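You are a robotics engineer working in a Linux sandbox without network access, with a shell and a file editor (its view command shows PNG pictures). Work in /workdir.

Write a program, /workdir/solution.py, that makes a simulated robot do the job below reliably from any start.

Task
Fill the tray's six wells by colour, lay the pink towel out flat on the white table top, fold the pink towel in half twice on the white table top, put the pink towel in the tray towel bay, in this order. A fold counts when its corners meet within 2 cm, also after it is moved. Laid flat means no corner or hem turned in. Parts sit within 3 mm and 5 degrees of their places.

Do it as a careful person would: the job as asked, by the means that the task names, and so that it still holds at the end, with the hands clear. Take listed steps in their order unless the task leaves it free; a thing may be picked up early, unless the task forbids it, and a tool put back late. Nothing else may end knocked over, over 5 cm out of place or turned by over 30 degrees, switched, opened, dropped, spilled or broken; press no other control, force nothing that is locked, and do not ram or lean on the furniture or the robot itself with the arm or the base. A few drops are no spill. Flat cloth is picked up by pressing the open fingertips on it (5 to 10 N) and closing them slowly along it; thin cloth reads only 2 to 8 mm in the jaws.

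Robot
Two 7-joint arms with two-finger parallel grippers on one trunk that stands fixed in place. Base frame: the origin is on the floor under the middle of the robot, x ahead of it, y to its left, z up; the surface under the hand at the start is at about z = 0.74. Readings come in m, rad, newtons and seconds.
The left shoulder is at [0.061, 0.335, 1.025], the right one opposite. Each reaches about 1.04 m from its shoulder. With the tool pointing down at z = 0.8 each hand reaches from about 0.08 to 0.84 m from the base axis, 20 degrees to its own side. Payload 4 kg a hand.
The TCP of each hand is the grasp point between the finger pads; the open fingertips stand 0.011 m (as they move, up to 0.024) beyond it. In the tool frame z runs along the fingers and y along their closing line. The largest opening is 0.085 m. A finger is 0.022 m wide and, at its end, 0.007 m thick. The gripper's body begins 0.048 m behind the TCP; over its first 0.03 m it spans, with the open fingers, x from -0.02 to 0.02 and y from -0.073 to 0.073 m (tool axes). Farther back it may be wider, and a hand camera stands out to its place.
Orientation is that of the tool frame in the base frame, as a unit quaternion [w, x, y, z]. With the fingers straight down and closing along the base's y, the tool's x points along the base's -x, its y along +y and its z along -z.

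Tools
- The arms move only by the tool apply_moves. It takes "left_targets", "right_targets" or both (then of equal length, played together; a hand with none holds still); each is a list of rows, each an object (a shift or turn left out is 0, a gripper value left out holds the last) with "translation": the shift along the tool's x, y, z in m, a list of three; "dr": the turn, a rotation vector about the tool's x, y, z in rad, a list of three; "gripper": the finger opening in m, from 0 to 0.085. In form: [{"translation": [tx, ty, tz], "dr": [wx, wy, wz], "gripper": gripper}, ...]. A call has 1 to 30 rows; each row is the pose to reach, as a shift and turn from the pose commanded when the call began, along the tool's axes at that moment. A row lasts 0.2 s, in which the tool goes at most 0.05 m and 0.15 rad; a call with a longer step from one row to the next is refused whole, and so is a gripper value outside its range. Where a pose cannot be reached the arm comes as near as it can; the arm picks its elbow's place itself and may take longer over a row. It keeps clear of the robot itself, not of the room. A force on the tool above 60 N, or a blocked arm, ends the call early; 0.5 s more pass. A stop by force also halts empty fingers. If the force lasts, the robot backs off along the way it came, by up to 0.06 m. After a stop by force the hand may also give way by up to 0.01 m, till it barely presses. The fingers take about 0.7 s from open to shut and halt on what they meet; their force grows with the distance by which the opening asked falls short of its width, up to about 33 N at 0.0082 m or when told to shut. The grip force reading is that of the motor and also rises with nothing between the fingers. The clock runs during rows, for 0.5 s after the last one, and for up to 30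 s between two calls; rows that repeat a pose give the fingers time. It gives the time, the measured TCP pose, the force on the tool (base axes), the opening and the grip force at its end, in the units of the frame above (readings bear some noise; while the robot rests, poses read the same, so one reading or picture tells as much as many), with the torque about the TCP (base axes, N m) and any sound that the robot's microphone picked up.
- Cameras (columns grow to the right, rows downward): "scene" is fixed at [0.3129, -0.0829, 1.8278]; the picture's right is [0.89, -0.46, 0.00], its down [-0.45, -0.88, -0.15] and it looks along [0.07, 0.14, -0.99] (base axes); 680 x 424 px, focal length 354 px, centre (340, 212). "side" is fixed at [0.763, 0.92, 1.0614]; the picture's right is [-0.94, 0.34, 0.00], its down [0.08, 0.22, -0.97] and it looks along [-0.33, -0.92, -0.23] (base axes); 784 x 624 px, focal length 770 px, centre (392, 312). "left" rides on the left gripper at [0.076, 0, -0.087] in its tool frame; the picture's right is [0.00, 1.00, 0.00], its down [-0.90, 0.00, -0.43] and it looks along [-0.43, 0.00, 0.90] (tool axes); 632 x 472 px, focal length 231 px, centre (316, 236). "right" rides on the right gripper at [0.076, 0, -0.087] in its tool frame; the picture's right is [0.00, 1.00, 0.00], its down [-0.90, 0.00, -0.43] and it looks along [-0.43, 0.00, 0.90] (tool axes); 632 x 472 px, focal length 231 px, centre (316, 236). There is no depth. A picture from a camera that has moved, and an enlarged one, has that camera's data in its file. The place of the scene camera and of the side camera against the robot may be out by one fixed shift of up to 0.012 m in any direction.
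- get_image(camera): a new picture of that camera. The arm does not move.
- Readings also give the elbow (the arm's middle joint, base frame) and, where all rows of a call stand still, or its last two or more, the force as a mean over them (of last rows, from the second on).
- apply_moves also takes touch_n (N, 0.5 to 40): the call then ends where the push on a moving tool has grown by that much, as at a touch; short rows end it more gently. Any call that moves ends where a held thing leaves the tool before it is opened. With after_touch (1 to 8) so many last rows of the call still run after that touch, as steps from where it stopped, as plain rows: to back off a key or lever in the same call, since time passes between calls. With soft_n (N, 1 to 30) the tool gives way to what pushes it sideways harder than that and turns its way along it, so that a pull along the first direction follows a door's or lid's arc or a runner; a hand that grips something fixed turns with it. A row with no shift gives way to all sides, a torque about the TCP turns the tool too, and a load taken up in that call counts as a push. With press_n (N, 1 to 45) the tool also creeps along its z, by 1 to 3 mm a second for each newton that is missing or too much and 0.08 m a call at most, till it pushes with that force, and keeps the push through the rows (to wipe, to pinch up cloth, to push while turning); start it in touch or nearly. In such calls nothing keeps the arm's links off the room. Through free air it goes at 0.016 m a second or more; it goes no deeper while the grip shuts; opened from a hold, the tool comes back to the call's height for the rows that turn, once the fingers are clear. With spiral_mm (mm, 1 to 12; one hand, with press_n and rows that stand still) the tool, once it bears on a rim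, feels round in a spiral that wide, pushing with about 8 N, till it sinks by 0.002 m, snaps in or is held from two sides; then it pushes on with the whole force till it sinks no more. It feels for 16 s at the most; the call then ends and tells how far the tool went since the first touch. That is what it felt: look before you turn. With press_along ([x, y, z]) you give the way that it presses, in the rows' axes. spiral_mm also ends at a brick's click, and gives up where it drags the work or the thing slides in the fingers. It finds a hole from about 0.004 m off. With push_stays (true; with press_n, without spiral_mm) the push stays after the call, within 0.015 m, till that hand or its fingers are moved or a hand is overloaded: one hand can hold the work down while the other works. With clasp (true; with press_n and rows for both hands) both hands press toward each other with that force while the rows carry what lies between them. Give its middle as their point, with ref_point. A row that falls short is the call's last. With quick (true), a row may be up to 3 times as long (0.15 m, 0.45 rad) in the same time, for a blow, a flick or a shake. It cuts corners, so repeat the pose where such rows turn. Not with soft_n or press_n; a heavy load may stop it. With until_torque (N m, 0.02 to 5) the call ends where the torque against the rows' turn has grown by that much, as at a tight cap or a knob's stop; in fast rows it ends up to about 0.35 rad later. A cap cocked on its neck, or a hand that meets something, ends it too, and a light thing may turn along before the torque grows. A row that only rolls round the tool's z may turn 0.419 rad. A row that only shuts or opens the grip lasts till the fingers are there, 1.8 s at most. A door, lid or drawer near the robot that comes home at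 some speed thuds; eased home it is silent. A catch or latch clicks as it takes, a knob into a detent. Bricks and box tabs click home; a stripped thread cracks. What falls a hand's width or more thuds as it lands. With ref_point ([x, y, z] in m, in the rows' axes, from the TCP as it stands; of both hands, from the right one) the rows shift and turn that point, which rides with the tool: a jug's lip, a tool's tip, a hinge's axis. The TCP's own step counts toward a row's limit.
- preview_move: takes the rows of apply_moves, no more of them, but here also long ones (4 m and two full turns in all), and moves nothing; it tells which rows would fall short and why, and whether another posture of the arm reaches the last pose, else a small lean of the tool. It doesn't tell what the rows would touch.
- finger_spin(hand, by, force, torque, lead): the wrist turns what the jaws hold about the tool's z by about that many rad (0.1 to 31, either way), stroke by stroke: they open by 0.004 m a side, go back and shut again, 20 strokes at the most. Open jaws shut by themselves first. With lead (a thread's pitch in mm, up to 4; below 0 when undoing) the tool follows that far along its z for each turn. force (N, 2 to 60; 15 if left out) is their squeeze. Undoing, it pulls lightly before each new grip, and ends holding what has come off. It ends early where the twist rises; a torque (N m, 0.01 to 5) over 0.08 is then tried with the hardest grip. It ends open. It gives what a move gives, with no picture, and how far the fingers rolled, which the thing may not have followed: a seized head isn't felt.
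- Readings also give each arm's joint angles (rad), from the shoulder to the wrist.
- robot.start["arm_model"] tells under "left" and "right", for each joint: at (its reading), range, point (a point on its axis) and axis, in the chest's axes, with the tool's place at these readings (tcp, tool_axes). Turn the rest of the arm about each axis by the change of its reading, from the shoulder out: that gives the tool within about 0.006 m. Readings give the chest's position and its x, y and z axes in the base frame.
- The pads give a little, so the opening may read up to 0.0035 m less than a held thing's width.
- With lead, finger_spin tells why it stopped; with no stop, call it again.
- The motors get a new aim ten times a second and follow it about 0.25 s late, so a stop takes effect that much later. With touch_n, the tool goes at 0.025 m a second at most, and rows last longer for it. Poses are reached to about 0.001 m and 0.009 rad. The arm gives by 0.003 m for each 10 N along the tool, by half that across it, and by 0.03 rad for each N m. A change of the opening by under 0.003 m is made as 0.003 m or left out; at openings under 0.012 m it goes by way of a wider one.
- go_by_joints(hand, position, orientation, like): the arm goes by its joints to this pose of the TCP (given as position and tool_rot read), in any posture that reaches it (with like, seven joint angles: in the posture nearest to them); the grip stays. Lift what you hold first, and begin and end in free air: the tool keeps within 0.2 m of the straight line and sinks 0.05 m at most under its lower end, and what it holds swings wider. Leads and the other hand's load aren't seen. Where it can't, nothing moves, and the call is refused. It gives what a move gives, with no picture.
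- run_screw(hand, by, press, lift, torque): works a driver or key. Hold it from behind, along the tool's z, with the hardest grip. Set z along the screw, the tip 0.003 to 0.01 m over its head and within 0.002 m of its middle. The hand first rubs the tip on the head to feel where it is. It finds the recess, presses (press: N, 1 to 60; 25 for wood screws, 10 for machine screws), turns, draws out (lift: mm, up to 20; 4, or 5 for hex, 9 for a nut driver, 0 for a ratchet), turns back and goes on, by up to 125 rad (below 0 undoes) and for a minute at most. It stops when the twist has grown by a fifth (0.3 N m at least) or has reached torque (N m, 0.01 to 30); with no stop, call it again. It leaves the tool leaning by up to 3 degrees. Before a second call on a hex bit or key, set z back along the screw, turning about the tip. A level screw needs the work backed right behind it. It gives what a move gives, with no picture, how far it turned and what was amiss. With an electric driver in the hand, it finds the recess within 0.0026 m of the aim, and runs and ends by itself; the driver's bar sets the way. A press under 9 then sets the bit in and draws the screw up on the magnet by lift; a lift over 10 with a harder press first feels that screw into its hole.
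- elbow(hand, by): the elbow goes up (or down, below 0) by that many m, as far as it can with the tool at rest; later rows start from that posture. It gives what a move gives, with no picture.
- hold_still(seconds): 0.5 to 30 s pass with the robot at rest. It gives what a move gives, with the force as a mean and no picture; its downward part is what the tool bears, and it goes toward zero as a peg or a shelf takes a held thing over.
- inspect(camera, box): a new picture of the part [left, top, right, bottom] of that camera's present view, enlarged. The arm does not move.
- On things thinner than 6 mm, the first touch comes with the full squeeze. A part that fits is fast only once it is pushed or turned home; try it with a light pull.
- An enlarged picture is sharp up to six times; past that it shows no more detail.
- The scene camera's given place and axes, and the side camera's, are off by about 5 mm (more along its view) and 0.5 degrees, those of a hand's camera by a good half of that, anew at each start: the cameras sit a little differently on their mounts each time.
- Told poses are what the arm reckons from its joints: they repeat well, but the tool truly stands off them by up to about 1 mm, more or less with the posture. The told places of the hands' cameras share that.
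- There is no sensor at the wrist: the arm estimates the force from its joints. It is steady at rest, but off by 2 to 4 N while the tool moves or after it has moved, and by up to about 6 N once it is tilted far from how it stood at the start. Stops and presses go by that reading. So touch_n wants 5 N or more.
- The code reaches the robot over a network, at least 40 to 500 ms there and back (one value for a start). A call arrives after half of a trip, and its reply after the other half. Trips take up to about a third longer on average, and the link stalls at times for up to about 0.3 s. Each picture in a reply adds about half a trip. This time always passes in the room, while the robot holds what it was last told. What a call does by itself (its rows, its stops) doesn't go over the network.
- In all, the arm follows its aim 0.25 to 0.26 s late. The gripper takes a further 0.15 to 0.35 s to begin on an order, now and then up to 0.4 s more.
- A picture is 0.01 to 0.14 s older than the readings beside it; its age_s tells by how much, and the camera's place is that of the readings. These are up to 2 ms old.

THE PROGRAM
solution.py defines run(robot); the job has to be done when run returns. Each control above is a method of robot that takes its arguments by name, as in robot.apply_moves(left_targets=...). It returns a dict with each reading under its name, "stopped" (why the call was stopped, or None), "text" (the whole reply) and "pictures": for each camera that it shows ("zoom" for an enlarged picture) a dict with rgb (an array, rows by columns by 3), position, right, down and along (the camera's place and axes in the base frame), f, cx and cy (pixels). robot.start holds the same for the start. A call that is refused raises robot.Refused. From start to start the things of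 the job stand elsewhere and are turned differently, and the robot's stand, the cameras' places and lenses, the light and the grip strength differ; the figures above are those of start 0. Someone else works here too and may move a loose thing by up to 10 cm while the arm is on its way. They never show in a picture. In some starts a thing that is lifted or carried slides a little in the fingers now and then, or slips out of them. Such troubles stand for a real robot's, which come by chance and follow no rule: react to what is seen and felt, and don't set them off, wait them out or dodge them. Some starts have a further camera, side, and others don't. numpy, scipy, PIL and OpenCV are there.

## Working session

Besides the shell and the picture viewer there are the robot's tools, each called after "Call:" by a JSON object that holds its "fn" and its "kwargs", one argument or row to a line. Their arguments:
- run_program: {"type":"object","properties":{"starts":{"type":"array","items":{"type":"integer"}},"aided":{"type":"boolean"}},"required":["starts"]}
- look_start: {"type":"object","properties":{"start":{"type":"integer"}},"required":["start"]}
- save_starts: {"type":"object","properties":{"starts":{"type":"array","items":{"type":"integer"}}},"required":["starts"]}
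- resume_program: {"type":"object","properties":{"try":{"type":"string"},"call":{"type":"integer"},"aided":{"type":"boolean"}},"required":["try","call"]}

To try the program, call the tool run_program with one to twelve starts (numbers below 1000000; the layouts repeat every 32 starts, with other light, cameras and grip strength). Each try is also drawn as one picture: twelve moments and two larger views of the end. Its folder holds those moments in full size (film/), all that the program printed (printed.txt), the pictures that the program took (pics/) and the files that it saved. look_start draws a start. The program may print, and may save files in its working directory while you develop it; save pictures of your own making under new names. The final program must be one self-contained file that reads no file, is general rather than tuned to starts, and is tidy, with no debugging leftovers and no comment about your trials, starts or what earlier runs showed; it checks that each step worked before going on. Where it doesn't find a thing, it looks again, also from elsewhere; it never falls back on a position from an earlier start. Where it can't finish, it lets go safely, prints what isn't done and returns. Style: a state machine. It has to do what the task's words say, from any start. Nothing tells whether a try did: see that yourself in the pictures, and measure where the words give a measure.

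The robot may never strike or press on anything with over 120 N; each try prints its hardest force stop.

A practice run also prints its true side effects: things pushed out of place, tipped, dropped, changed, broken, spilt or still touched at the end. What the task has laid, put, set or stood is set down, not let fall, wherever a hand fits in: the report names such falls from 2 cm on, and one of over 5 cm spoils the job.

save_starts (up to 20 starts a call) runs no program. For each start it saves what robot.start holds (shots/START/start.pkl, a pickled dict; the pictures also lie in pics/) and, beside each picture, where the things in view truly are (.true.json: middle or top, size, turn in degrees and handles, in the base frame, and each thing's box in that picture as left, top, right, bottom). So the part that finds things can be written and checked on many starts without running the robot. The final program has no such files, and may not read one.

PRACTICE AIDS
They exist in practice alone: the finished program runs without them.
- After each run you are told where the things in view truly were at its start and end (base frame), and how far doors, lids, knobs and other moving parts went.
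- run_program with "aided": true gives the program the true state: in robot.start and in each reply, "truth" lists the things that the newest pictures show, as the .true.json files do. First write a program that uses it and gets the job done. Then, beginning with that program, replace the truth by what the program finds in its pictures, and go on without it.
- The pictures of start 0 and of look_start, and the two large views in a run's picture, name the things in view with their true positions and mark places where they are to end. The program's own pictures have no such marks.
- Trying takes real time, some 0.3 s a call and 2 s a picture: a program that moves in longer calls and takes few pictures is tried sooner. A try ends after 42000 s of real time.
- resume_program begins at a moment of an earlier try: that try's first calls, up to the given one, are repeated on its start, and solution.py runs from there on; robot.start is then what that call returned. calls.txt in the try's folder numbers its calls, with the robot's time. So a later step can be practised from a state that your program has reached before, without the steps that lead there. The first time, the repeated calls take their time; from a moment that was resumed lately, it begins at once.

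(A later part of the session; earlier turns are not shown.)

Call:
{"fn": "run_program", "kwargs": {
  "starts": [1,5,10,14,20,24,28,31],
  "aided": true
}}

```text
start 1: the program ran to its end; ended at 562 s after 394 calls; force stops 0; side effects: none; picture: runs/073_start1/film.png
truly, at the start (base frame, m): green mask cup middle [0.557, 0.434, 0.763], turned 33.0 degrees; orange scrub pot middle [0.748, 0.481, 0.765], turned 139.0 degrees; blue toner flask middle [0.663, 0.136, 0.783], turned 2.0 degrees; black charcoal tub middle [0.411, -0.031, 0.766], turned 137.0 degrees; red balm stick middle [0.607, 0.006, 0.771], turned 175.0 degrees; purple face roller middle [0.552, 0.197, 0.796], turned 123.0 degrees; pink towel middle [0.802, 0.269, 0.759], its own corners [[0.818, 0.274, 0.743], [0.916, 0.231, 0.748], [0.69, 0.198, 0.743], [0.779, 0.394, 0.744]], 37% lying open; white table top top [0.608, -0.206, 0.74], turned 90.0 degrees; tray towel bay top [0.39, 0.275, 0.745], turned 90.0 degrees; facial tray middle [0.39, 0.319, 0.752], turned -90.0 degrees; roller holder middle [0.648, 0.444, 0.753], turned -90.0 degrees
truly, at the end (base frame, m): green mask cup middle [0.463, 0.424, 0.768], turned 82.0 degrees; orange scrub pot middle [0.401, 0.443, 0.77], turned 138.0 degrees; blue toner flask middle [0.359, 0.401, 0.788], turned -14.0 degrees; black charcoal tub middle [0.304, 0.416, 0.771], turned -28.0 degrees; red balm stick middle [0.341, 0.449, 0.776], turned -125.0 degrees; purple face roller middle [0.412, 0.394, 0.801], turned -165.0 degrees; pink towel middle [0.802, 0.269, 0.759], its own corners [[0.818, 0.274, 0.743], [0.916, 0.231, 0.748], [0.69, 0.198, 0.743], [0.779, 0.394, 0.744]], 37% lying open; white table top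 top [0.608, -0.206, 0.74], turned 90.0 degrees; tray towel bay top [0.39, 0.275, 0.745], turned 90.0 degrees; facial tray middle [0.39, 0.319, 0.752], turned -90.0 degrees; roller holder middle [0.648, 0.444, 0.753], turned -90.0 degrees; folded grey t-shirt middle [0.462, -0.74, 0.769], turned -89.0 degrees; folded grey t-shirt middle [0.479, -0.735, 0.749], turned -91.0 degrees

start 5: the program crashed; ended at 334 s after 224 calls; force stops 0; side effects: facial pot is still touched; picture: runs/073_start5/film.png
truly, at the start (base frame, m): green mask cup middle [0.543, 0.45, 0.763], turned 83.0 degrees; orange scrub pot middle [0.578, 0.367, 0.765], turned -115.0 degrees; blue toner flask middle [0.578, 0.236, 0.783], turned 80.0 degrees; black charcoal tub middle [0.567, 0.003, 0.766], turned 43.0 degrees; red balm stick middle [0.704, 0.155, 0.771], turned -126.0 degrees; purple face roller middle [0.61, 0.452, 0.796], turned -130.0 degrees; pink towel middle [0.78, 0.25, 0.759], its own corners [[0.798, 0.26, 0.743], [0.884, 0.192, 0.748], [0.644, 0.157, 0.743], [0.786, 0.38, 0.743]], 38% lying open; white table top top [0.608, -0.206, 0.74], turned 90.0 degrees; tray towel bay top [0.39, 0.275, 0.745], turned 90.0 degrees; facial tray middle [0.39, 0.319, 0.752], turned -90.0 degrees; roller holder middle [0.648, 0.444, 0.753], turned -90.0 degrees
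truly, at the end (base frame, m): green mask cup middle [0.543, 0.45, 0.763], turned 83.0 degrees; orange scrub pot middle [0.495, -0.028, 0.8], turned -177.0 degrees; blue toner flask middle [0.36, 0.401, 0.788], turned 68.0 degrees; black charcoal tub middle [0.304, 0.417, 0.771], turned 88.0 degrees; red balm stick middle [0.343, 0.449, 0.776], turned 95.0 degrees; purple face roller middle [0.61, 0.452, 0.796], turned -130.0 degrees; pink towel middle [0.78, 0.25, 0.759], its own corners [[0.798, 0.26, 0.743], [0.884, 0.191, 0.748], [0.644, 0.157, 0.743], [0.786, 0.38, 0.743]], 38% lying open; white table top top [0.608, -0.206, 0.74], turned 90.0 degrees; tray towel bay top [0.39, 0.275, 0.745], turned 90.0 degrees; facial tray middle [0.39, 0.319, 0.752], turned -90.0 degrees; folded grey t-shirt middle [0.462, -0.74, 0.769], turned -89.0 degrees; folded grey t-shirt middle [0.479, -0.735, 0.749], turned -91.0 degrees
Traceback (most recent call last):
  File "solution.py", line 2576, in run
    JOB.run()
    ~~~~~~~^^
  File "solution.py", line 2461, in run
    state = action()
  File "solution.py", line 1507, in set_down
    wells.travel(pose.but(by=UP * 0.03), RESCUE_HEIGHT)
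    ~~~~~~~~~~~~^^^^^^^^^^^^^^^^^^^^^^^^^^^^^^^^^^^^^^^
  File "solution.py", line 1040, in travel
    self.arms.go({self.hand: [path[0].but(), *(across if far else []), path[1], pose]})
    ~~~~~~~~~~~~^^^^^^^^^^^^^^^^^^^^^^^^^^^^^^^^^^^^^^^^^^^^^^^^^^^^^^^^^^^^^^^^^^^^^^^
  File "solution.py", line 239, in go
    stopped = self.move(paths, **options)
  File "solution.py", line 198, in move
    stopped = self._play({h: t[start:end] for h, t in tracks.items()}, options)
  File "solution.py", line 227, in _play
    self.reading = self.robot.apply_moves(**targets, **options)
                   ~~~~~~~~~~~~~~~~~~~~~~^^^^^^^^^^^^^^^^^^^^^^
  File "solution.py", line 2482, in call
    r = getattr(self._r, name)(**k); self.n += 1; self._see(r)
Refused: row 4 steps farther than a row can; nothing moved

start 10: the program crashed; ended at 157 s after 96 calls; force stops 0; side effects: facial gel is still touched; picture: runs/073_start10/film.png
truly, at the start (base frame, m): green mask cup middle [0.57, 0.508, 0.763], turned -27.0 degrees; orange scrub pot middle [0.576, 0.41, 0.765], turned -97.0 degrees; blue toner flask middle [0.68, 0.08, 0.783], turned -98.0 degrees; black charcoal tub middle [0.703, 0.149, 0.766], turned -10.0 degrees; red balm stick middle [0.455, 0.131, 0.771], turned -160.0 degrees; purple face roller middle [0.856, 0.376, 0.796], turned 173.0 degrees; pink towel middle [0.765, 0.29, 0.759], its own corners [[0.777, 0.297, 0.743], [0.878, 0.254, 0.746], [0.652, 0.203, 0.743], [0.741, 0.417, 0.744]], 36% lying open; white table top top [0.608, -0.156, 0.74], turned 90.0 degrees; tray towel bay top [0.39, 0.325, 0.745], turned 90.0 degrees; facial tray middle [0.39, 0.369, 0.752], turned -90.0 degrees; roller holder middle [0.648, 0.493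, 0.753], turned -90.0 degrees
truly, at the end (base frame, m): green mask cup middle [0.57, 0.508, 0.763], turned -27.0 degrees; orange scrub pot middle [0.576, 0.41, 0.765], turned -97.0 degrees; blue toner flask middle [0.68, 0.08, 0.783], turned -98.0 degrees; black charcoal tub middle [0.458, -0.059, 0.797], turned -3.0 degrees; red balm stick middle [0.455, 0.131, 0.771], turned -160.0 degrees; purple face roller middle [0.856, 0.376, 0.796], turned 173.0 degrees; pink towel middle [0.765, 0.29, 0.759], its own corners [[0.777, 0.297, 0.743], [0.878, 0.254, 0.746], [0.652, 0.203, 0.743], [0.741, 0.417, 0.744]], 36% lying open; white table top top [0.608, -0.156, 0.74], turned 90.0 degrees; tray towel bay top [0.39, 0.325, 0.745], turned 90.0 degrees; folded grey t-shirt middle [0.462, -0.69, 0.769], turned -89.0 degrees; folded grey t-shirt middle [0.479, -0.685, 0.749], turned -91.0 degrees
Traceback (most recent call last):
  File "solution.py", line 2576, in run
    JOB.run()
    ~~~~~~~^^
  File "solution.py", line 2461, in run
    state = action()
  File "solution.py", line 1507, in set_down
    wells.travel(pose.but(by=UP * 0.03), RESCUE_HEIGHT)
    ~~~~~~~~~~~~^^^^^^^^^^^^^^^^^^^^^^^^^^^^^^^^^^^^^^^
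  File "solution.py", line 1040, in travel
    self.arms.go({self.hand: [path[0].but(), *(across if far else []), path[1], pose]})
    ~~~~~~~~~~~~^^^^^^^^^^^^^^^^^^^^^^^^^^^^^^^^^^^^^^^^^^^^^^^^^^^^^^^^^^^^^^^^^^^^^^^
  File "solution.py", line 239, in go
    stopped = self.move(paths, **options)
  File "solution.py", line 198, in move
    stopped = self._play({h: t[start:end] for h, t in tracks.items()}, options)
  File "solution.py", line 227, in _play
    self.reading = self.robot.apply_moves(**targets, **options)
                   ~~~~~~~~~~~~~~~~~~~~~~^^^^^^^^^^^^^^^^^^^^^^
  File "solution.py", line 2482, in call
    r = getattr(self._r, name)(**k); self.n += 1; self._see(r)
Refused: row 4 steps farther than a row can; nothing moved

start 14: the program ran to its end; ended at 1249 s after 885 calls; force stops 0; side effects: none; picture: runs/073_start14/film.png
truly, at the start (base frame, m): green mask cup middle [0.501, 0.341, 0.763], turned -113.0 degrees; orange scrub pot middle [0.516, 0.254, 0.765], turned -119.0 degrees; blue toner flask middle [0.421, -0.048, 0.783], turned 82.0 degrees; black charcoal tub middle [0.321, -0.031, 0.766], turned 110.0 degrees; red balm stick middle [0.535, 0.073, 0.771], turned -42.0 degrees; purple face roller middle [0.688, 0.444, 0.796], turned 19.0 degrees; pink towel middle [0.746, 0.203, 0.758], its own corners [[0.758, 0.215, 0.743], [0.856, 0.173, 0.746], [0.652, 0.129, 0.743], [0.703, 0.324, 0.743]], 35% lying open; white table top top [0.558, -0.256, 0.74], turned 90.0 degrees; tray towel bay top [0.34, 0.225, 0.745], turned 90.0 degrees; facial tray middle [0.34, 0.269, 0.752], turned -90.0 degrees; roller holder middle [0.598, 0.393, 0.753], turned -90.0 degrees
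truly, at the end (base frame, m): green mask cup middle [0.501, 0.341, 0.763], turned -113.0 degrees; orange scrub pot middle [0.516, 0.254, 0.765], turned -119.0 degrees; blue toner flask middle [0.421, -0.048, 0.783], turned 82.0 degrees; black charcoal tub middle [0.335, 0.205, 0.762], turned -126.0 degrees; red balm stick middle [0.535, 0.073, 0.771], turned -42.0 degrees; purple face roller middle [0.688, 0.444, 0.796], turned 19.0 degrees; pink towel middle [0.746, 0.203, 0.758], its own corners [[0.758, 0.215, 0.743], [0.856, 0.173, 0.746], [0.652, 0.129, 0.743], [0.703, 0.324, 0.743]], 35% lying open; white table top top [0.558, -0.256, 0.74], turned 90.0 degrees; tray towel bay top [0.34, 0.224, 0.745], turned 90.0 degrees; folded grey t-shirt middle [0.412, -0.79, 0.769], turned -89.0 degrees; folded grey t-shirt middle [0.429, -0.785, 0.749], turned -91.0 degrees

start 20: the program ran to its end; ended at 1210 s after 933 calls; force stops 0; side effects: none; picture: runs/073_start20/film.png
truly, at the start (base frame, m): green mask cup middle [0.565, 0.381, 0.763], turned -90.0 degrees; orange scrub pot middle [0.634, 0.318, 0.765], turned -91.0 degrees; blue toner flask middle [0.562, 0.131, 0.783], turned 2.0 degrees; black charcoal tub middle [0.587, 0.082, 0.766], turned -96.0 degrees; red balm stick middle [0.381, 0.009, 0.771], turned 51.0 degrees; purple face roller middle [0.805, 0.364, 0.796], turned 163.0 degrees; pink towel middle [0.781, 0.204, 0.759], its own corners [[0.79, 0.216, 0.743], [0.891, 0.164, 0.747], [0.676, 0.138, 0.743], [0.759, 0.333, 0.743]], 37% lying open; white table top top [0.608, -0.256, 0.74], turned 90.0 degrees; tray towel bay top [0.39, 0.225, 0.745], turned 90.0 degrees; facial tray middle [0.39, 0.269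, 0.752], turned -90.0 degrees; roller holder middle [0.648, 0.393, 0.753], turned -90.0 degrees
truly, at the end (base frame, m): green mask cup middle [0.452, 0.403, 0.768], turned -83.0 degrees; orange scrub pot middle [0.389, 0.415, 0.77], turned -70.0 degrees; blue toner flask middle [0.352, 0.368, 0.788], turned 23.0 degrees; black charcoal tub middle [0.295, 0.378, 0.771], turned 150.0 degrees; red balm stick middle [0.329, 0.414, 0.776], turned 99.0 degrees; purple face roller middle [0.402, 0.374, 0.802], turned -165.0 degrees; pink towel middle [0.781, 0.204, 0.759], its own corners [[0.79, 0.216, 0.743], [0.891, 0.164, 0.747], [0.676, 0.138, 0.743], [0.759, 0.333, 0.743]], 37% lying open; white table top top [0.608, -0.256, 0.74], turned 90.0 degrees; tray towel bay top [0.396, 0.247, 0.745], turned 97.0 degrees; facial tray middle [0.391, 0.291, 0.752], turned -83.0 degrees; roller holder middle [0.648, 0.393, 0.753], turned -90.0 degrees; folded grey t-shirt middle [0.462, -0.79, 0.769], turned -89.0 degrees; folded grey t-shirt middle [0.479, -0.785, 0.749], turned -91.0 degrees

start 24: the program ran to its end; ended at 1866 s after 1372 calls; force stops 0; side effects: none; picture: runs/073_start24/film.png
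truly, at the start (base frame, m): green mask cup middle [0.554, 0.418, 0.763], turned 139.0 degrees; orange scrub pot middle [0.545, 0.335, 0.765], turned -76.0 degrees; blue toner flask middle [0.718, 0.095, 0.783], turned -138.0 degrees; black charcoal tub middle [0.552, 0.027, 0.766], turned -38.0 degrees; red balm stick middle [0.665, 0.063, 0.771], turned 38.0 degrees; purple face roller middle [0.613, 0.283, 0.796], turned 13.0 degrees; pink towel middle [0.785, 0.217, 0.759], its own corners [[0.797, 0.225, 0.743], [0.896, 0.179, 0.747], [0.674, 0.115, 0.743], [0.757, 0.348, 0.743]], 37% lying open; white table top top [0.608, -0.256, 0.74], turned 90.0 degrees; tray towel bay top [0.39, 0.225, 0.745], turned 90.0 degrees; facial tray middle [0.39, 0.269, 0.752], turned -90.0 degrees; roller holder middle [0.648, 0.393, 0.753], turned -90.0 degrees
truly, at the end (base frame, m): green mask cup middle [0.463, 0.374, 0.768], turned 107.0 degrees; orange scrub pot middle [0.545, 0.335, 0.765], turned -76.0 degrees; blue toner flask middle [0.718, 0.095, 0.783], turned -138.0 degrees; black charcoal tub middle [0.293, 0.351, 0.79], turned 5.0 degrees; red balm stick middle [0.665, 0.063, 0.771], turned 38.0 degrees; purple face roller middle [0.613, 0.283, 0.796], turned 13.0 degrees; pink towel middle [0.785, 0.217, 0.759], its own corners [[0.797, 0.225, 0.743], [0.896, 0.179, 0.747], [0.674, 0.115, 0.743], [0.757, 0.348, 0.743]], 37% lying open; white table top top [0.608, -0.256, 0.74], turned 90.0 degrees; tray towel bay top [0.389, 0.225, 0.745], turned 90.0 degrees; facial tray middle [0.389, 0.269, 0.752], turned -90.0 degrees; folded grey t-shirt middle [0.462, -0.79, 0.769], turned -89.0 degrees; folded grey t-shirt middle [0.479, -0.785, 0.749], turned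 -91.0 degrees

start 28: the program ran to its end; ended at 908 s after 603 calls; force stops 0; side effects: none; picture: runs/073_start28/film.png
truly, at the start (base frame, m): green mask cup middle [0.512, 0.254, 0.763], turned -98.0 degrees; orange scrub pot middle [0.713, 0.306, 0.765], turned -133.0 degrees; blue toner flask middle [0.354, -0.058, 0.783], turned -121.0 degrees; black charcoal tub middle [0.571, -0.105, 0.766], turned -60.0 degrees; red balm stick middle [0.525, 0.115, 0.771], turned -65.0 degrees; purple face roller middle [0.608, 0.355, 0.796], turned -142.0 degrees; pink towel middle [0.744, 0.077, 0.758], its own corners [[0.759, 0.084, 0.743], [0.855, 0.031, 0.746], [0.639, 0.014, 0.743], [0.729, 0.208, 0.743]], 38% lying open; white table top top [0.558, -0.356, 0.74], turned 90.0 degrees; tray towel bay top [0.34, 0.125, 0.745], turned 90.0 degrees; roller holder middle [0.598, 0.294, 0.753], turned -90.0 degrees; facial tray middle [0.34, 0.169, 0.752], turned -90.0 degrees
truly, at the end (base frame, m): green mask cup middle [0.512, 0.254, 0.763], turned -98.0 degrees; orange scrub pot middle [0.713, 0.306, 0.765], turned -133.0 degrees; blue toner flask middle [0.354, -0.058, 0.783], turned -121.0 degrees; black charcoal tub middle [0.256, 0.267, 0.771], turned 45.0 degrees; red balm stick middle [0.496, -0.1, 0.771], turned 62.0 degrees; purple face roller middle [0.608, 0.355, 0.796], turned -142.0 degrees; pink towel middle [0.744, 0.077, 0.758], its own corners [[0.759, 0.084, 0.743], [0.855, 0.031, 0.746], [0.639, 0.014, 0.743], [0.729, 0.208, 0.743]], 38% lying open; white table top top [0.558, -0.356, 0.74], turned 90.0 degrees; tray towel bay top [0.34, 0.125, 0.745], turned 90.0 degrees; facial tray middle [0.34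, 0.169, 0.752], turned -90.0 degrees; roller holder middle [0.598, 0.294, 0.753], turned -90.0 degrees

start 31: the program ran to its end; ended at 2114 s after 1343 calls; force stops 0; side effects: none; picture: runs/073_start31/film.png
truly, at the start (base frame, m): green mask cup middle [0.613, 0.46, 0.763], turned -86.0 degrees; orange scrub pot middle [0.661, 0.372, 0.765], turned -75.0 degrees; blue toner flask middle [0.685, 0.027, 0.783], turned -167.0 degrees; black charcoal tub middle [0.651, 0.252, 0.766], turned -78.0 degrees; red balm stick middle [0.594, 0.089, 0.771], turned 99.0 degrees; purple face roller middle [0.688, 0.489, 0.796], turned -177.0 degrees; pink towel middle [0.82, 0.208, 0.759], its own corners [[0.837, 0.213, 0.743], [0.935, 0.174, 0.747], [0.718, 0.097, 0.743], [0.78, 0.34, 0.744]], 37% lying open; white table top top [0.658, -0.206, 0.74], turned 90.0 degrees; tray towel bay top [0.44, 0.275, 0.745], turned 90.0 degrees; facial tray middle [0.44, 0.319, 0.752], turned -90.0 degrees; roller holder middle [0.698, 0.443, 0.753], turned -90.0 degrees
truly, at the end (base frame, m): green mask cup middle [0.606, 0.491, 0.767], turned -91.0 degrees; orange scrub pot middle [0.452, 0.443, 0.77], turned -64.0 degrees; blue toner flask middle [0.41, 0.401, 0.788], turned -110.0 degrees; black charcoal tub middle [0.355, 0.417, 0.771], turned -48.0 degrees; red balm stick middle [0.392, 0.448, 0.776], turned 159.0 degrees; purple face roller middle [0.598, -0.254, 0.748], turned -169.0 degrees; pink towel middle [0.82, 0.208, 0.759], its own corners [[0.837, 0.213, 0.743], [0.935, 0.174, 0.747], [0.718, 0.097, 0.743], [0.78, 0.34, 0.744]], 37% lying open; white table top top [0.658, -0.206, 0.74], turned 90.0 degrees; tray towel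 bay top [0.44, 0.275, 0.745], turned 90.0 degrees; facial tray middle [0.44, 0.319, 0.752], turned -90.0 degrees; roller holder middle [0.698, 0.443, 0.753], turned -90.0 degrees; folded grey t-shirt middle [0.512, -0.74, 0.769], turned -89.0 degrees; folded grey t-shirt middle [0.529, -0.735, 0.749], turned -91.0 degrees
```

```bash
cd /workdir/runs; for n in 14 24 28; do echo "--- $n"; grep -v "^\[.*== \(carry\|insert\|grasp\|release\|approach\|choose\)" 073_start$n/log.txt | grep -v "sight \|grip \|rise\|held " | head -48 | cut -c1-170; done
```

```text
--- 14
[   0.0] == prepare None
[  16.9] == locate tray None
[  29.6] mount [ 3.8189  1.517  -1.5956  2.9095  4.4749 -0.0442] 0.0001 [0.3403 0.2686 0.764 ] cam-tcp [-0.8107  0.0728  0.1723]
[  29.6] == survey None
[  37.2] found {'green': 'err [-1.2 -1.3  0. ]', 'orange': 'err [-1.9  0.1  0. ]', 'black': 'err [-0.7  1.3  0. ]', 'red': 'err [-1.6  1.   0. ]', 'blue': 'err [-1.5  0.4
   SOUND 28 ['heard: thud']
[  55.4] DROPPED black 2 call 29
carry: dropped
[  55.4] == set down black
[  57.8] == search black
[  79.1] sits black 0.087 [ 0.3427  0.1094 19.3905] 0.2002
[  79.1] likely [ 0.2163 -0.1571  0.8   ] 0.4163
[  90.0] anyhow 0.2394
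[  90.0] likely [ 0.2163 -0.1051  0.8   ] 0.3739
[  98.5] anyhow 0.3121
[  98.5] likely [0.2163 0.4029 0.8   ] 0.3607
[ 110.5] anyhow 0.1576
search: the black part is not in sight
[ 110.5] == search black
[ 134.1] sits black 0.0798 [ 0.3424  0.1665 18.8014] 0.74
[ 134.1] likely [ 0.2162 -0.1544  0.8   ] 0.4172
[ 146.2] anyhow 0.3356
[ 146.2] likely [ 0.2162 -0.1024  0.8   ] 0.3608
[ 154.6] anyhow 0.2333
[ 154.6] likely [0.2162 0.3936 0.8   ] 0.3592
[ 166.0] anyhow 0.1758
search: the black part is not in sight
[ 166.0] == search black
[ 189.2] sits black 0.1348 [ 0.0067 -0.071  -0.0014] 0.1392
[ 189.2] likely [ 0.2201 -0.1546  0.8   ] 0.3985
[ 201.6] anyhow 0.2364
[ 201.6] likely [0.2201 0.0094 0.8   ] 0.3799
   REACH 146 ["left hand out of reach, approached as far as the arm can: row 7 (row 7: the arm would meet the robot's body; short by 0.021 m and 0.105 rad)"]
search: a move was stopped: out of reach
[ 204.6] == search black
[ 227.4] sits black 0.0854 [ 0.0004 -0.0696 19.027 ] 0.1084
[ 227.4] likely [ 0.2164 -0.1587  0.8   ] 0.4185
[ 238.7] anyhow 0.3333
[ 238.7] likely [ 0.2164 -0.1067  0.8   ] 0.3913
[ 247.0] anyhow 0.3091
[ 247.0] likely [0.2164 0.0053 0.8   ] 0.3731
   REACH 182 ["left hand out of reach, approached as far as the arm can: row 7 (row 7: the arm would meet the robot's body; short by 0.018 m and 0.105 rad)"]
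search: a move was stopped: out of reach
[ 250.0] == search black
[ 274.8] sits black 0.0915 [ 0.1775  0.0167 19.4717] 0.205
[ 274.8] likely [ 0.2168 -0.1571  0.8   ] 0.4168
[ 287.9] anyhow 0.3445
[ 287.9] likely [ 0.2168 -0.1051  0.8   ] 0.3843
--- 24
[   0.0] == prepare None
[  16.1] == locate tray None
[  29.7] mount [-0.7172  0.1765 -7.3427 -5.7273 -0.8822  0.8528] 0.0001 [0.3947 0.2687 0.764 ] cam-tcp [ 0.6026 -0.5119 -0.1006]
[  29.7] == survey None
[  37.9] found {'green': 'err [ 2.3 -2.5  0. ]', 'orange': 'err [ 1.3 -1.9  0. ]', 'black': 'err [-1.4 -1.2  0. ]', 'red': 'err [ 1.1 -0.   0. ]', 'blue': 'err [-1.4 -7.7
[  83.4] DROPPED black 5 call 50
carry: dropped
[  83.4] == set down black
[  86.0] == search black
[ 109.1] sits black 0.1753 [-0.1581 -0.0052  0.5773] 0.2388
[ 109.1] likely [0.2738 0.3538 0.8   ] 0.3791
[ 119.2] anyhow 0.2121
[ 119.2] likely [0.7218 0.1098 0.765 ] 0.1643
[ 130.6] anyhow 0.1939
[ 130.6] likely [0.2738 0.0178 0.8   ] 0.1428
[ 141.9] anyhow 0.2651
search: the black part is not in sight
[ 141.9] == search black
[ 167.6] sits black 0.2185 [ 0.1961  0.1301 -0.1466] 0.3223
[ 167.6] likely [0.2741 0.3578 0.8   ] 0.3604
[ 177.7] anyhow 0.2242
[ 177.7] likely [0.7221 0.1098 0.765 ] 0.1708
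[ 189.2] anyhow 0.2152
[ 189.2] likely [0.2741 0.0018 0.8   ] 0.1186
[ 200.6] anyhow 0.2551
search: the black part is not in sight
[ 200.6] == search black
[ 224.9] sits black 0.1731 [-0.1056  0.0108 -0.4904] 0.2689
[ 224.9] likely [0.2747 0.3574 0.8   ] 0.3862
[ 235.2] anyhow 0.2848
[ 235.2] likely [0.7227 0.1134 0.765 ] 0.1901
[ 247.1] anyhow 0.2
[ 247.1] likely [0.2747 0.0134 0.8   ] 0.1243
[ 258.2] anyhow 0.2886
search: the black part is not in sight
[ 258.2] == search black
[ 282.8] sits black 0.1772 [ 0.2031 -0.1277 -0.1692] 0.7361
[ 282.8] likely [0.2747 0.3574 0.8   ] 0.3709
[ 294.0] anyhow 0.2242
[ 294.0] likely [0.7227 0.1094 0.765 ] 0.1773
[ 306.6] anyhow 0.1848
[ 306.6] likely [ 0.2747 -0.0066  0.8   ] 0.1438
[ 317.8] anyhow 0.2632
search: the black part is not in sight
[ 317.8] == search black
[ 342.0] sits black 0.2143 [-0.0354  0.0502  0.6685] 0.1658
[ 342.0] likely [0.2744 0.3579 0.8   ] 0.3587
[ 353.1] anyhow 0.2424
--- 28
[   0.0] == prepare None
[  15.5] == locate tray None
[  29.1] mount [ 1.3713 -2.4766 -5.6865 -0.5625 -0.8511 -0.1461] 0.0 [0.3414 0.1713 0.764 ] cam-tcp [0.069  1.0098 0.0337]
[  29.1] == survey None
[  35.4] found {'green': 'err [2.3 0.8 0. ]', 'orange': 'err [-0.1  1.   0. ]', 'black': 'err [-2.1  1.1  0. ]', 'red': 'err [-0.7  1.6  0. ]', 'blue': 'err [-1.4  0.6  0
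[  77.0] DROPPED red 3 call 45
carry: dropped
[  77.0] == set down red
[  79.4] == search red
[ 100.5] sits red 0.0663 [ 0.5061  0.0587 18.9646] 0.5254
[ 100.5] likely [0.3552 0.1853 0.752 ] 0.3443
[ 109.4] anyhow 0.3848
[ 109.4] astray [0.3595 0.2008 0.7564] 90.2103 err [-0.4 -3.1  0.3] TILT 90
[ 109.4] == pick up red
[ 109.4] pick 1.7664 [0.3529 0.1305 0.7777] -4.8055 [0.072  0.7711] slant 45.8366
[ 119.8] == set down red
[ 119.8] set [ 0.4819 -0.0835  0.8103] -4.0211 [ 0.5116 -0.6158]
[ 128.6] set at [ 1.1565 -0.1969  3.4167] err [-0.6 -0.2  3.4]
[ 131.0] == search red
[ 156.3] sits red 0.0556 [ 0.6429 -0.0589 -0.1193] 1.2578
[ 156.3] likely [ 0.4908 -0.1031  0.78  ] 0.3624
   REACH 99 ["left hand out of reach, approached as far as the arm can: row 12 (row 12: the arm would meet the robot's body; short by 0.007 m and 0.017 rad)"]
search: a move was stopped: out of reach
[ 159.8] == search red
[ 182.1] sits red 0.0606 [-0.0421 -0.0913 18.9976] 0.2486
[ 182.1] likely [ 0.4918 -0.1067  0.78  ] 0.3557
   REACH 117 ["left hand out of reach, approached as far as the arm can: row 12 (row 12: the arm would meet the robot's body; short by 0.019 m and 0.052 rad)"]
search: a move was stopped: out of reach
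[ 185.8] == search red
[ 209.5] sits red 0.0625 [ 0.1657  0.0744 -0.0067] 0.2871
[ 209.5] likely [ 0.4917 -0.1025  0.78  ] 0.3569
   REACH 135 ["left hand out of reach, approached as far as the arm can: row 12 (row 12: the arm would meet the robot's body; short by 0.011 m and 0.035 rad)"]
search: a move was stopped: out of reach
[ 212.8] == search red
[ 235.1] sits red 0.0373 [ 0.151  -0.1792 -0.011 ] 0.1823
[ 235.1] likely [ 0.4917 -0.1058  0.78  ] 0.3598
   REACH 153 ["left hand out of reach, approached as far as the arm can: row 12 (row 12: the arm would meet the robot's body; short by 0.019 m and 0.052 rad)"]
search: a move was stopped: out of reach
[ 238.4] == search red
[ 260.8] sits red 0.075 [ 0.4946  0.1777 -0.0553] 0.8787
[ 260.8] likely [ 0.4917 -0.1042  0.78  ] 0.3603
   REACH 171 ["left hand out of reach, approached as far as the arm can: row 12 (row 12: the arm would meet the robot's body; short by 0.008 m and 0.017 rad)"]
search: a move was stopped: out of reach
[ 264.1] == search red
[ 287.8] sits red 0.0497 [ 0.2759  0.1475 -0.0293] 0.6202
[ 287.8] likely [ 0.4916 -0.1044  0.78  ] 0.3586
   REACH 189 ["left hand out of reach, approached as far as the arm can: row 12 (row 12: the arm would meet the robot's body; short by 0.008 m and 0.017 rad)"]
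search: a move was stopped: out of reach
```

```bash
cd /workdir/runs; for n in 1 5 10 20 31; do echo "--- $n"; grep -v "^\[.*== " 073_start$n/log.txt | grep -v "sight \|grip \|rise\|held \|mount\|found\|sits\|KEEP\|carry: dropped\|^search: a move" | head -$([ $n = 31 ] && echo 62 || echo 40) | cut -c1-125; done
```

```text
--- 1
[  54.5] DROPPED black 4 call 29
[  78.8] likely [0.3065 0.3299 0.78  ] 0.3712
[  87.8] anyhow 0.5909
[  87.8] astray [0.3069 0.3263 0.7439] 3.4333 err [-0.6  1.8 -1.2]
[  87.8] pick 0.4296 [0.3127 0.3252 0.7866] -3.212 [-0.3559  0.041 ] slant 17.1887
[  95.8] set [ 0.415  -0.0972  0.783 ] -1.6443 [-0.0216 -0.2982]
[ 103.4] set at [ 0.6914  0.409  -0.1876] err [ 0.2 -1.5 -1.2] TILT 4
[ 129.0] likely [ 0.4145 -0.0981  0.78  ] 0.463
[ 138.9] anyhow 0.6515
[ 138.9] astray [ 0.4157 -0.0977  0.7388] 1.2098 err [ 0.7 -0.1 -1.3]
[ 242.3] DROPPED green 1 call 167
[ 266.0] likely [0.5358 0.4162 0.8   ] 0.5378
[ 275.4] anyhow 0.911
[ 275.4] astray [0.5185 0.4206 0.7527] 30.3035 err [1.1 1.5 0.6] TILT 31
[ 275.4] pick 0.3903 [0.5262 0.4205 0.7864] -3.1546 [ 0.2711 -0.0035] slant 45.8366
[ 284.0] set [0.5426 0.0632 0.7724] -3.415 [ 0.7741 -0.216 ]
[ 291.8] set at [ 0.2484 -0.3052  1.6285] err [-0.  -0.3  1.6] TILT 1
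[ 317.2] likely [0.5518 0.0602 0.78  ] 0.5613
[ 326.9] anyhow 0.7333
[ 326.9] astray [0.5521 0.0624 0.7407] 1.7276 err [1.3 0.8 0.7]
   SOUND 256 ['heard: thud']
[ 365.1] DROPPED purple 1 call 257
[ 390.3] likely [0.4132 0.269  0.752 ] 0.4358
[ 399.7] anyhow 0.6615
[ 399.7] astray [0.5134 0.2631 0.7732] 100.5474 err [ 0.9  1.7 -0.2] TILT 101
[ 399.7] pick 2.2281 [0.4576 0.2657 0.7753] -3.1879 [ 0.1839 -0.0085] slant 90.0
[ 407.8] set [ 0.4307 -0.0912  0.7614] -3.9712 [-0.  0.]
[ 415.7] set at [-1.1316  0.4234  2.7738] err [1.1 0.3 0.1] TILT 91
[ 443.0] likely [ 0.3975 -0.0506  0.752 ] 0.359
[ 453.5] anyhow 0.8179
[ 453.5] astray [ 0.4669 -0.1306  0.7433] 86.8341 err [ 1.3  0.5 -1.6] TILT 88
[ 453.5] pick 1.2827 [ 0.416  -0.0764  0.7692] -3.9587 [ 0.4897 -0.5217] slant 45.8366
[ 462.9] set [ 0.4252 -0.069   0.8151] -1.3397 [ 0.1841 -0.7755]
[ 471.9] set at [-0.3921  0.0628 -0.0656] err [ 0.  -1.9 -0.6] TILT 2
[ 499.6] likely [ 0.3996 -0.1793  0.752 ] 0.3484
[ 513.9] anyhow 0.0845
[ 513.9] likely [ 0.4156 -0.1273  0.8   ] 0.3425
[ 522.7] anyhow 0.5769
[ 522.7] astray [ 0.4281 -0.0871  0.7398] 0.3576 err [0.8 0.  0.3]
--- 5
[  56.7] DROPPED red 4 call 29
[  80.9] likely [0.4495 0.32   0.752 ] 0.3399
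[  90.2] anyhow 0.5182
[  90.2] astray [0.4208 0.3571 0.7558] 90.3186 err [-1.2  0.6 -0.4] TILT 90
[  90.2] pick 1.3854 [0.4492 0.3203 0.7714] -4.0552 [-0.4743  0.6146] slant 45.8366
[  99.9] set [ 0.3991 -0.0869  0.7862] -4.0517 [ 0.4951 -0.6351]
[ 107.8] set at [ 0.7244 -0.044  -0.2102] err [ 0.2  0.9 -0.2]
[ 133.7] likely [ 0.4055 -0.12    0.765 ] 0.343
[ 144.9] anyhow 0.7758
[ 144.9] astray [ 0.4088 -0.0989  0.74  ] 0.1979 err [-1.1  0.2  0. ]
[ 237.4] DROPPED orange 2 call 157
[ 261.8] likely [0.4477 0.4155 0.78  ] 0.5035
[ 271.3] anyhow 0.7868
[ 271.3] astray [0.4425 0.411  0.7822] 103.3335 err [-1.1  0.3  0.4] TILT 103
[ 271.3] pick 2.6172 [0.471  0.4295 0.7912] -2.5657 [-0.1952 -0.1267] slant 90.0
[ 279.4] set [ 0.4812 -0.0236  0.7768] -1.5146 [-0.  0.]
[ 287.3] set at [ 0.1227 -0.2342 -0.6925] err [ 0.8 -0.3 -0.7] TILT 90
[ 312.7] likely [ 0.4936 -0.016   0.752 ] 0.4364
[ 322.6] anyhow 0.8485
[ 322.6] astray [ 0.497  -0.0526  0.7598] 90.0375 err [-0.7  0.4 -0.2] TILT 90
[ 322.6] pick 0.6695 [ 0.4946 -0.0161  0.7717] -4.6467 [ 0.0507 -0.7698] slant 45.8366
[ 332.3] set [0.508  0.0187 0.7761] -6.2149 [0.8008 0.0542]
--- 10
   SOUND 28 ['heard: thud']
[  55.9] DROPPED black 2 call 29
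[  80.6] likely [0.5654 0.3069 0.752 ] 0.4578
[  91.7] anyhow 0.8939
[  91.7] astray [0.5538 0.303  0.7566] 89.5236 err [-0.9 -0.5 -0.2] TILT 90
[  91.7] pick 2.3851 [0.5771 0.3145 0.7681] -2.6826 [0.0075 0.0037] slant 90.0
[ 100.4] set [ 0.4589 -0.0606  0.768 ] -1.6365 [-0.  0.]
[ 108.3] set at [1.6794 0.6384 0.2468] err [ 0.1 -0.4  0.8] TILT 90
[ 134.4] likely [ 0.4613 -0.0448  0.752 ] 0.4536
[ 145.2] anyhow 0.8152
[ 145.2] astray [ 0.4567 -0.0855  0.7563] 89.8061 err [-0.9 -0.5 -0.6] TILT 90
[ 145.2] pick 0.7612 [ 0.4591 -0.0413  0.7689] -4.7674 [-0.0422 -0.7663] slant 45.8366
[ 155.3] set [ 0.447  -0.0596  0.7844] -6.3402 [ 0.7985 -0.0466]
--- 20
[  52.8] DROPPED black 1 call 29
[  74.9] likely [0.3325 0.3035 0.765 ] 0.4221
[  83.1] anyhow 0.3041
[  83.1] likely [ 0.2725 -0.0245  0.8   ] 0.1514
[  93.1] anyhow 0.1667
[  93.1] likely [0.2725 0.0275 0.8   ] 0.1489
[ 101.4] anyhow 0.2037
search: the black part is not in sight
[ 122.3] likely [0.3286 0.3035 0.765 ] 0.4056
[ 131.0] anyhow 0.4818
[ 131.0] astray [0.3599 0.3111 0.76  ] 87.0842 err [0.8 0.4 0.3] TILT 90
[ 131.0] pick 3.8243 [0.3312 0.2977 0.7822] -2.8866 [-0.1158  0.2401] slant 90.0
[ 139.1] set [ 0.5172 -0.0067  0.7776] -3.67 [-0. -0.]
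[ 146.6] set at [-0.7492 -1.0483  0.8635] err [ 0.9 -0.   0.4] TILT 92
[ 170.4] likely [ 0.5246 -0.0122  0.765 ] 0.5331
[ 179.2] anyhow 0.8121
[ 179.2] astray [ 0.5438 -0.025   0.756 ] 89.4092 err [ 1.3  0.9 -0.7] TILT 90
[ 179.2] pick 0.8784 [ 0.5109 -0.0062  0.7688] -3.6626 [ 0.6596 -0.3785] slant 45.8366
[ 189.2] set [ 0.5111 -0.0133  0.7782] -6.0237 [0.7745 0.2083]
[ 198.1] set at [ 0.4497 -0.1501 -0.513 ] err [-1.   0.9 -0.5]
[ 224.7] likely [ 0.5221 -0.0122  0.78  ] 0.5082
[ 235.1] anyhow 0.6
[ 235.1] astray [ 0.5254 -0.0101  0.7394] 0.8271 err [ 2.   0.8 -0.6]
[ 271.7] DROPPED red 1 call 198
[ 295.1] likely [0.4485 0.3086 0.752 ] 0.3776
[ 303.7] anyhow 0.5727
[ 303.7] astray [0.4053 0.2907 0.7564] 89.4081 err [1.3 0.6 0.7] TILT 90
   SOUND 285 ['heard: thud']
[ 378.4] DROPPED purple 2 call 286
[ 400.9] likely [0.5207 0.3359 0.752 ] 0.4319
[ 409.6] anyhow 0.803
[ 409.6] astray [0.6226 0.3263 0.744 ] 86.2948 err [ 1.5  0.3 -0.3] TILT 88
[ 409.6] pick 2.9624 [0.5698 0.331  0.7698] -3.2301 [-0.0644  0.0057] slant 90.0
[ 417.4] set [ 0.474  -0.0407  0.7717] -3.7573 [ 0. -0.]
[ 425.2] set at [ 1.1069 -0.7975 -1.2293] err [ 1.8 -0.7 -0.2] TILT 88
[ 449.2] likely [ 0.4366 -0.0125  0.752 ] 0.3952
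[ 458.2] anyhow 0.8514
[ 458.2] astray [ 0.5193 -0.0715  0.7459] 88.1386 err [ 1.3  0.3 -0.3] TILT 88
[ 458.2] pick 1.2484 [ 0.4583 -0.028   0.7701] -3.7611 [ 0.6011 -0.4287] slant 45.8366
[ 468.7] set [ 0.4691 -0.0183  0.8159] -1.4038 [ 0.1325 -0.7906]
--- 31
   SOUND 28 ['heard: thud']
[  59.2] DROPPED green 1 call 29
[ 183.1] likely [ 0.6477 -0.0214  0.752 ] 0.5324
[ 196.1] anyhow 0.7562
[ 196.1] astray [ 0.6551 -0.0102  0.7544] 90.1166 err [-0.5  0.   0.3] TILT 90
[ 196.1] pick 0.6923 [ 0.621  -0.0535  0.767 ] -2.2387 [0.4786 0.6068] slant 45.8366
[ 207.1] set [ 0.4482 -0.0575  0.7952] -1.4546 [ 0.0956 -0.7948]
[ 215.8] set at [ 0.2123 -0.6435  0.6228] err [0.  1.3 0.6]
[ 246.2] likely [ 0.4518 -0.0615  0.8   ] 0.3318
[ 258.2] anyhow 0.8445
[ 258.2] astray [ 0.45   -0.0719  0.7404] 0.212 err [-0.1 -0.8  0.4]
[ 324.9] DROPPED purple 5 call 196
[ 352.5] likely [0.3681 0.3103 0.752 ] 0.3678
[ 364.4] anyhow 0.6379
[ 364.4] astray [0.4532 0.3691 0.7513] 88.434 err [-0.5 -0.  -0.1] TILT 88
[ 364.4] pick 3.2169 [0.3967 0.3281 0.7715] -2.5136 [-0.0221 -0.0161] slant 90.0
[ 374.3] set [ 0.4489 -0.0515  0.7675] -3.8204 [ 0. -0.]
[ 382.6] set at [-0.6307  0.5276 -0.5165] err [0.6 0.5 0.9] TILT 89
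[ 411.5] likely [ 0.424  -0.0293  0.752 ] 0.389
[ 423.6] anyhow 0.8738
[ 423.6] astray [ 0.504  -0.096   0.7457] 88.2901 err [ 1.   0.4 -0.6] TILT 88
[ 423.6] pick 1.2901 [ 0.4559 -0.0573  0.7664] -3.8197 [ 0.577  -0.4648] slant 45.8366
[ 435.0] set [ 0.4582 -0.0412  0.8032] -1.464 [ 0.0855 -0.794 ]
[ 444.5] set at [ 0.2834 -0.7087 -1.2674] err [-0.6  0.3 -1.8] TILT 4
[ 474.7] likely [ 0.4118 -0.1538  0.752 ] 0.3988
[ 488.1] anyhow 0.8426
[ 488.1] astray [ 0.4359 -0.0593  0.7464] 88.3709 err [ 0.  -1.1 -0. ] TILT 88
[ 488.1] pick 2.9156 [ 0.412  -0.1307  0.7695] -4.8511 [0.384  0.6764] slant 45.8366
[ 499.6] set [ 0.4491 -0.0417  0.815 ] -4.1772 [ 0.4108 -0.6845]
   SOUND 297 ['heard: thud']
[ 534.3] likely [ 0.5918 -0.1814  0.78  ] 0.3361
[ 548.9] anyhow 0.2364
[ 548.9] likely [0.3958 0.4666 0.752 ] 0.008
[ 562.0] anyhow 0.0
[ 562.0] likely [0.4198 0.4106 0.8   ] 0.0069
[ 572.8] anyhow 0.0
search: the purple part is not in sight
[ 599.9] likely [ 0.5878 -0.1813  0.78  ] 0.3319
[ 614.2] anyhow 0.2528
[ 614.2] likely [ 0.6118 -0.1373  0.8   ] 0.0063
[ 626.7] anyhow 0.3791
[ 626.7] astray [ 0.5661 -0.1092  0.775 ] 104.1323 err [-19.7  91.4  13.2] TILT 88
pick up: the fingers find no room round the purple part
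[ 655.7] likely [ 0.5881 -0.1815  0.78  ] 0.3306
[ 669.9] anyhow 0.25
[ 669.9] likely [ 0.6121 -0.1375  0.8   ] 0.0079
[ 682.4] anyhow 0.413
[ 682.4] astray [ 0.5767 -0.1063  0.7715] 102.2431 err [-14.3  92.9  11.5] TILT 88
pick up: the fingers find no room round the purple part
[ 711.8] likely [ 0.5919 -0.1813  0.78  ] 0.3372
[ 726.2] anyhow 0.2577
[ 726.2] likely [0.3999 0.4627 0.752 ] 0.0063
[ 739.4] anyhow 0.0
[ 739.4] likely [0.4159 0.4107 0.8   ] 0.0059
[ 750.2] anyhow 0.0
search: the purple part is not in sight
[ 777.3] likely [ 0.5922 -0.1817  0.78  ] 0.3422
[ 791.8] anyhow 0.2605
[ 791.8] likely [0.3962 0.4663 0.752 ] 0.0104
[ 805.0] anyhow 0.0
[ 805.0] likely [0.4122 0.4183 0.78  ] 0.0068
[ 816.4] anyhow 0.0
```

```bash
cd /workdir/runs; grep -v "^\[.*== " 073_start20/log.txt | grep -v "sight \|grip \|rise\|held \|mount\|found\|sits\|KEEP\|carry: dropped\|^search: a move" | tail -n +41 | cut -c1-135 | head -60; grep "== " 073_start31/log.txt | head -22 | tr '\n' ' '; grep -m3 REACH 073_start31/log.txt
```

```text
[ 478.4] set at [ 0.2472 -0.7928 -0.74  ] err [-0.  -0.8 -1.2] TILT 1
[ 503.7] likely [ 0.4676 -0.044   0.8   ] 0.2518
[ 512.8] anyhow 0.7083
[ 512.8] astray [ 0.4734 -0.0388  0.7404] 0.2098 err [1.2 0.2 0.9]
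[ 553.1] likely [0.4477 0.3075 0.752 ] 0.3579
[ 562.0] anyhow 0.5879
[ 562.0] astray [0.4626 0.3121 0.7568] 90.3402 err [1.6 0.2 0.7] TILT 90
[ 562.0] pick 18.6341 [0.4265 0.2986 0.7787] -2.7836 [0.0056 0.0021] slant 90.0
pick up: the fingers do not get down round the red part
[ 591.0] likely [0.4484 0.3098 0.752 ] 0.3678
[ 600.9] anyhow 0.5879
[ 600.9] astray [0.4628 0.312  0.7569] 90.603 err [1.7 0.2 0.5] TILT 90
[ 600.9] pick 18.6349 [0.4265 0.2985 0.7785] -2.7838 [0.0099 0.0037] slant 90.0
pick up: the fingers do not get down round the red part
[ 628.9] likely [0.4479 0.3098 0.752 ] 0.3606
[ 638.7] anyhow 0.6303
[ 638.7] astray [0.4628 0.3122 0.7567] 90.3416 err [1.8 0.3 0.5] TILT 90
[ 638.7] pick 18.5401 [0.4267 0.2986 0.7785] -2.7833 [0.0056 0.0021] slant 90.0
pick up: the fingers do not get down round the red part
[ 669.6] likely [0.4482 0.3061 0.752 ] 0.3639
[ 678.5] anyhow 0.597
[ 678.5] astray [0.4628 0.3121 0.7566] 90.3975 err [1.7 0.3 0.4] TILT 90
[ 678.5] pick 18.6949 [0.4266 0.2986 0.7784] -2.7843 [0.0065 0.0024] slant 90.0
pick up: the fingers do not get down round the red part
[ 705.6] likely [0.4487 0.31   0.752 ] 0.3693
[ 714.6] anyhow 0.5879
[ 714.6] astray [0.4629 0.3123 0.7568] 90.3116 err [1.9 0.4 0.6] TILT 90
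[ 714.6] pick 18.4911 [0.4268 0.2987 0.7787] -2.7826 [0.0051 0.0019] slant 90.0
pick up: the fingers do not get down round the red part
[ 741.2] likely [0.4481 0.3098 0.752 ] 0.3711
[ 750.1] anyhow 0.6061
[ 750.1] astray [0.4625 0.3121 0.756 ] 90.0682 err [ 1.5  0.2 -0. ] TILT 90
[ 750.1] pick 18.5279 [0.4265 0.2986 0.7781] -2.7839 [0.0011 0.0004] slant 90.0
pick up: the fingers do not get down round the red part
[ 778.8] likely [0.4486 0.3099 0.752 ] 0.3679
[ 787.6] anyhow 0.5939
[ 787.6] astray [0.4628 0.3121 0.757 ] 90.4997 err [1.7 0.3 0.7] TILT 90
[ 787.6] pick 18.6376 [0.4266 0.2986 0.7788] -2.7825 [0.0082 0.0031] slant 90.0
pick up: the fingers do not get down round the red part
[ 814.6] likely [0.4486 0.3098 0.752 ] 0.3681
[ 824.9] anyhow 0.5909
[ 824.9] astray [0.4628 0.3121 0.7567] 90.0799 err [1.7 0.3 0.7] TILT 90
[ 824.9] pick 18.5281 [0.4267 0.2986 0.7788] -2.7838 [0.0013 0.0005] slant 90.0
pick up: the fingers do not get down round the red part
[ 852.1] likely [0.4486 0.3094 0.752 ] 0.3703
[ 861.7] anyhow 0.6
[ 861.7] astray [0.4626 0.3121 0.7568] 90.2497 err [1.6 0.2 0.7] TILT 90
[ 861.7] pick 18.4659 [0.4265 0.2985 0.7787] -2.7821 [0.0041 0.0015] slant 90.0
pick up: the fingers do not get down round the red part
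[ 890.3] likely [0.4477 0.3074 0.752 ] 0.3783
[ 899.2] anyhow 0.5848
[ 899.2] astray [0.4625 0.3121 0.7566] 90.3367 err [1.5 0.2 0.4] TILT 90
[ 899.2] pick 18.4127 [0.4264 0.2985 0.7784] -2.7821 [0.0055 0.0021] slant 90.0
pick up: the fingers do not get down round the red part
[ 926.6] likely [0.4488 0.3097 0.752 ] 0.3744
[ 935.4] anyhow 0.6091
[ 935.4] astray [0.4629 0.3138 0.7564] 90.1995 err [1.9 0.8 0.3] TILT 90
[ 935.4] pick 18.5938 [0.4269 0.3001 0.7784] -2.7787 [0.0033 0.0012] slant 90.0
pick up: the fingers do not get down round the red part
[ 963.6] likely [0.4487 0.317  0.752 ] 0.3599
[   0.0] == prepare None [  16.3] == locate tray None [  31.1] == survey None [  40.0] == choose None [  40.0] == approach green [  44.6] == grasp green [  53.4] == carry green [  59.2] == set down green [  62.0] == search green [  87.0] == choose green [  87.0] == approach black [  93.2] == grasp black [ 101.6] == carry black [ 105.4] == insert black [ 111.2] == release black [ 113.8] == choose black [ 113.8] == approach red [ 117.8] == grasp red [ 126.5] == carry red [ 130.7] == insert red [ 136.3] == release red [ 139.2] == choose red    REACH 1297 ['left hand out of reach, approached as far as the arm can: row 12 (row 12: joint 7 at its end (1 is at the shoulder); short by 0.005 m and 0.07 rad)']
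   REACH 1299 ['left hand out of reach, approached as far as the arm can: row 2 (row 2: joint 7 at its end (1 is at the shoulder); short by 0.009 m and 0.017 rad)']
```

```bash
cd /workdir/runs; ls 073_start14/pics | head -60 | tr '\n' ' '; grep -n "get_image\|inspect" 073_start24/calls.txt | sed -n 18,50p | cut -c1-60 | tr '\n' ' '
```

```text
000_left.json 000_left.png 000_right.json 000_right.png 000_scene.json 000_scene.png 000_side.json 000_side.png 006_left.json 006_left.png 009_left.json 009_left.png 010_zoom.json 010_zoom.png 012_left.json 012_left.png 013_zoom.json 013_zoom.png 016_left.json 016_left.png 017_zoom.json 017_zoom.png 020_left.json 020_left.png 022_left.json 022_left.png 025_left.json 025_left.png 026_zoom.json 026_zoom.png 028_left.json 028_left.png 029_zoom.json 029_zoom.png 042_left.json 042_left.png 044_left.json 044_left.png 046_left.json 046_left.png 049_left.json 049_left.png 051_left.json 051_left.png 052_zoom.json 052_zoom.png 055_left.json 055_left.png 056_zoom.json 056_zoom.png 058_left.json 058_left.png 059_zoom.json 059_zoom.png 062_left.json 062_left.png 063_zoom.json 063_zoom.png 065_left.json 065_left.png 40:40 69.6 s get_image 41:41 70.0 s inspect 43:43 71.9 s get_image 44:44 72.3 s inspect 54:54 88.6 s get_image 56:56 91.3 s get_image 58:58 94.1 s get_image 60:60 97.9 s get_image 62:62 101.8 s get_image 63:63 102.2 s inspect 65:65 105.6 s get_image 66:66 105.9 s inspect 68:68 109.3 s get_image 69:69 109.6 s inspect 71:71 113.5 s get_image 72:72 113.8 s inspect 74:74 116.5 s get_image 75:75 116.8 s inspect 77:77 119.4 s get_image 78:78 119.7 s inspect 80:80 124.3 s get_image 81:81 124.6 s inspect 83:83 127.8 s get_image 84:84 128.2 s inspect 86:86 130.8 s get_image 87:87 131.2 s inspect 89:89 136.2 s get_image 90:90 136.5 s inspect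 92:92 139.2 s get_image 93:93 139.5 s inspect 95:95 142.2 s get_image 96:96 142.4 s inspect 98:98 145.6 s get_image 
```

```bash
cd /workdir/runs; python3 -c "
import cv2,numpy as np
r=lambda p:cv2.resize(cv2.imread(p),(380,284),interpolation=cv2.INTER_AREA)
cv2.imwrite('../dev/m1.png',np.vstack([np.hstack([r('073_start14/pics/042_left.png'),r('073_start14/pics/046_left.png'),r('073_start14/pics/063_zoom.png')]),np.hstack([r('073_start24/pics/%s_zoom.png'%k) for k in ('072','075','078')])]))"; ls 073_start24/pics | grep zoom.png | sed -n 8,20p | tr '\n' ' '
```

```text
051_zoom.png 055_zoom.png 079_zoom.png 082_zoom.png 086_zoom.png 089_zoom.png 093_zoom.png 096_zoom.png 1003_zoom.png 1006_zoom.png 1009_zoom.png 100_zoom.png 1012_zoom.png [ WARN:0@0.067] global loadsave.cpp:275 findDecoder imread_('073_start24/pics/072_zoom.png'): can't open/read file: check file path/integrity
Traceback (most recent call last):
  File "<string>", line 4, in <module>
    cv2.imwrite('../dev/m1.png',np.vstack([np.hstack([r('073_start14/pics/042_left.png'),r('073_start14/pics/046_left.png'),r('073_start14/pics/063_zoom.png')]),np.hstack([r('073_start24/pics/%s_zoom.png'%k) for k in ('072','075','078')])]))
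                                                                                                                                                                            ~^^^^^^^^^^^^^^^^^^^^^^^^^^^^^^^^^^
  File "<string>", line 3, in <lambda>
    r=lambda p:cv2.resize(cv2.imread(p),(380,284),interpolation=cv2.INTER_AREA)
               ~~~~~~~~~~^^^^^^^^^^^^^^^^^^^^^^^^^^^^^^^^^^^^^^^^^^^^^^^^^^^^^^
cv2.error: OpenCV(4.12.0) /io/opencv/modules/imgproc/src/resize.cpp:4208: error: (-215:Assertion failed) !ssize.empty() in function 'resize'
```

```bash
cd /workdir/runs; python3 -c "
import cv2,numpy as np
r=lambda p:cv2.resize(cv2.imread(p),(380,284),interpolation=cv2.INTER_AREA)
cv2.imwrite('../dev/m1.png',np.vstack([np.hstack([r('073_start14/pics/042_left.png'),r('073_start14/pics/046_left.png'),r('073_start14/pics/063_zoom.png')]),np.hstack([r('073_start24/pics/%s_zoom.png'%k) for k in ('089','093','096')])]))"
```

```text
(no output)
```

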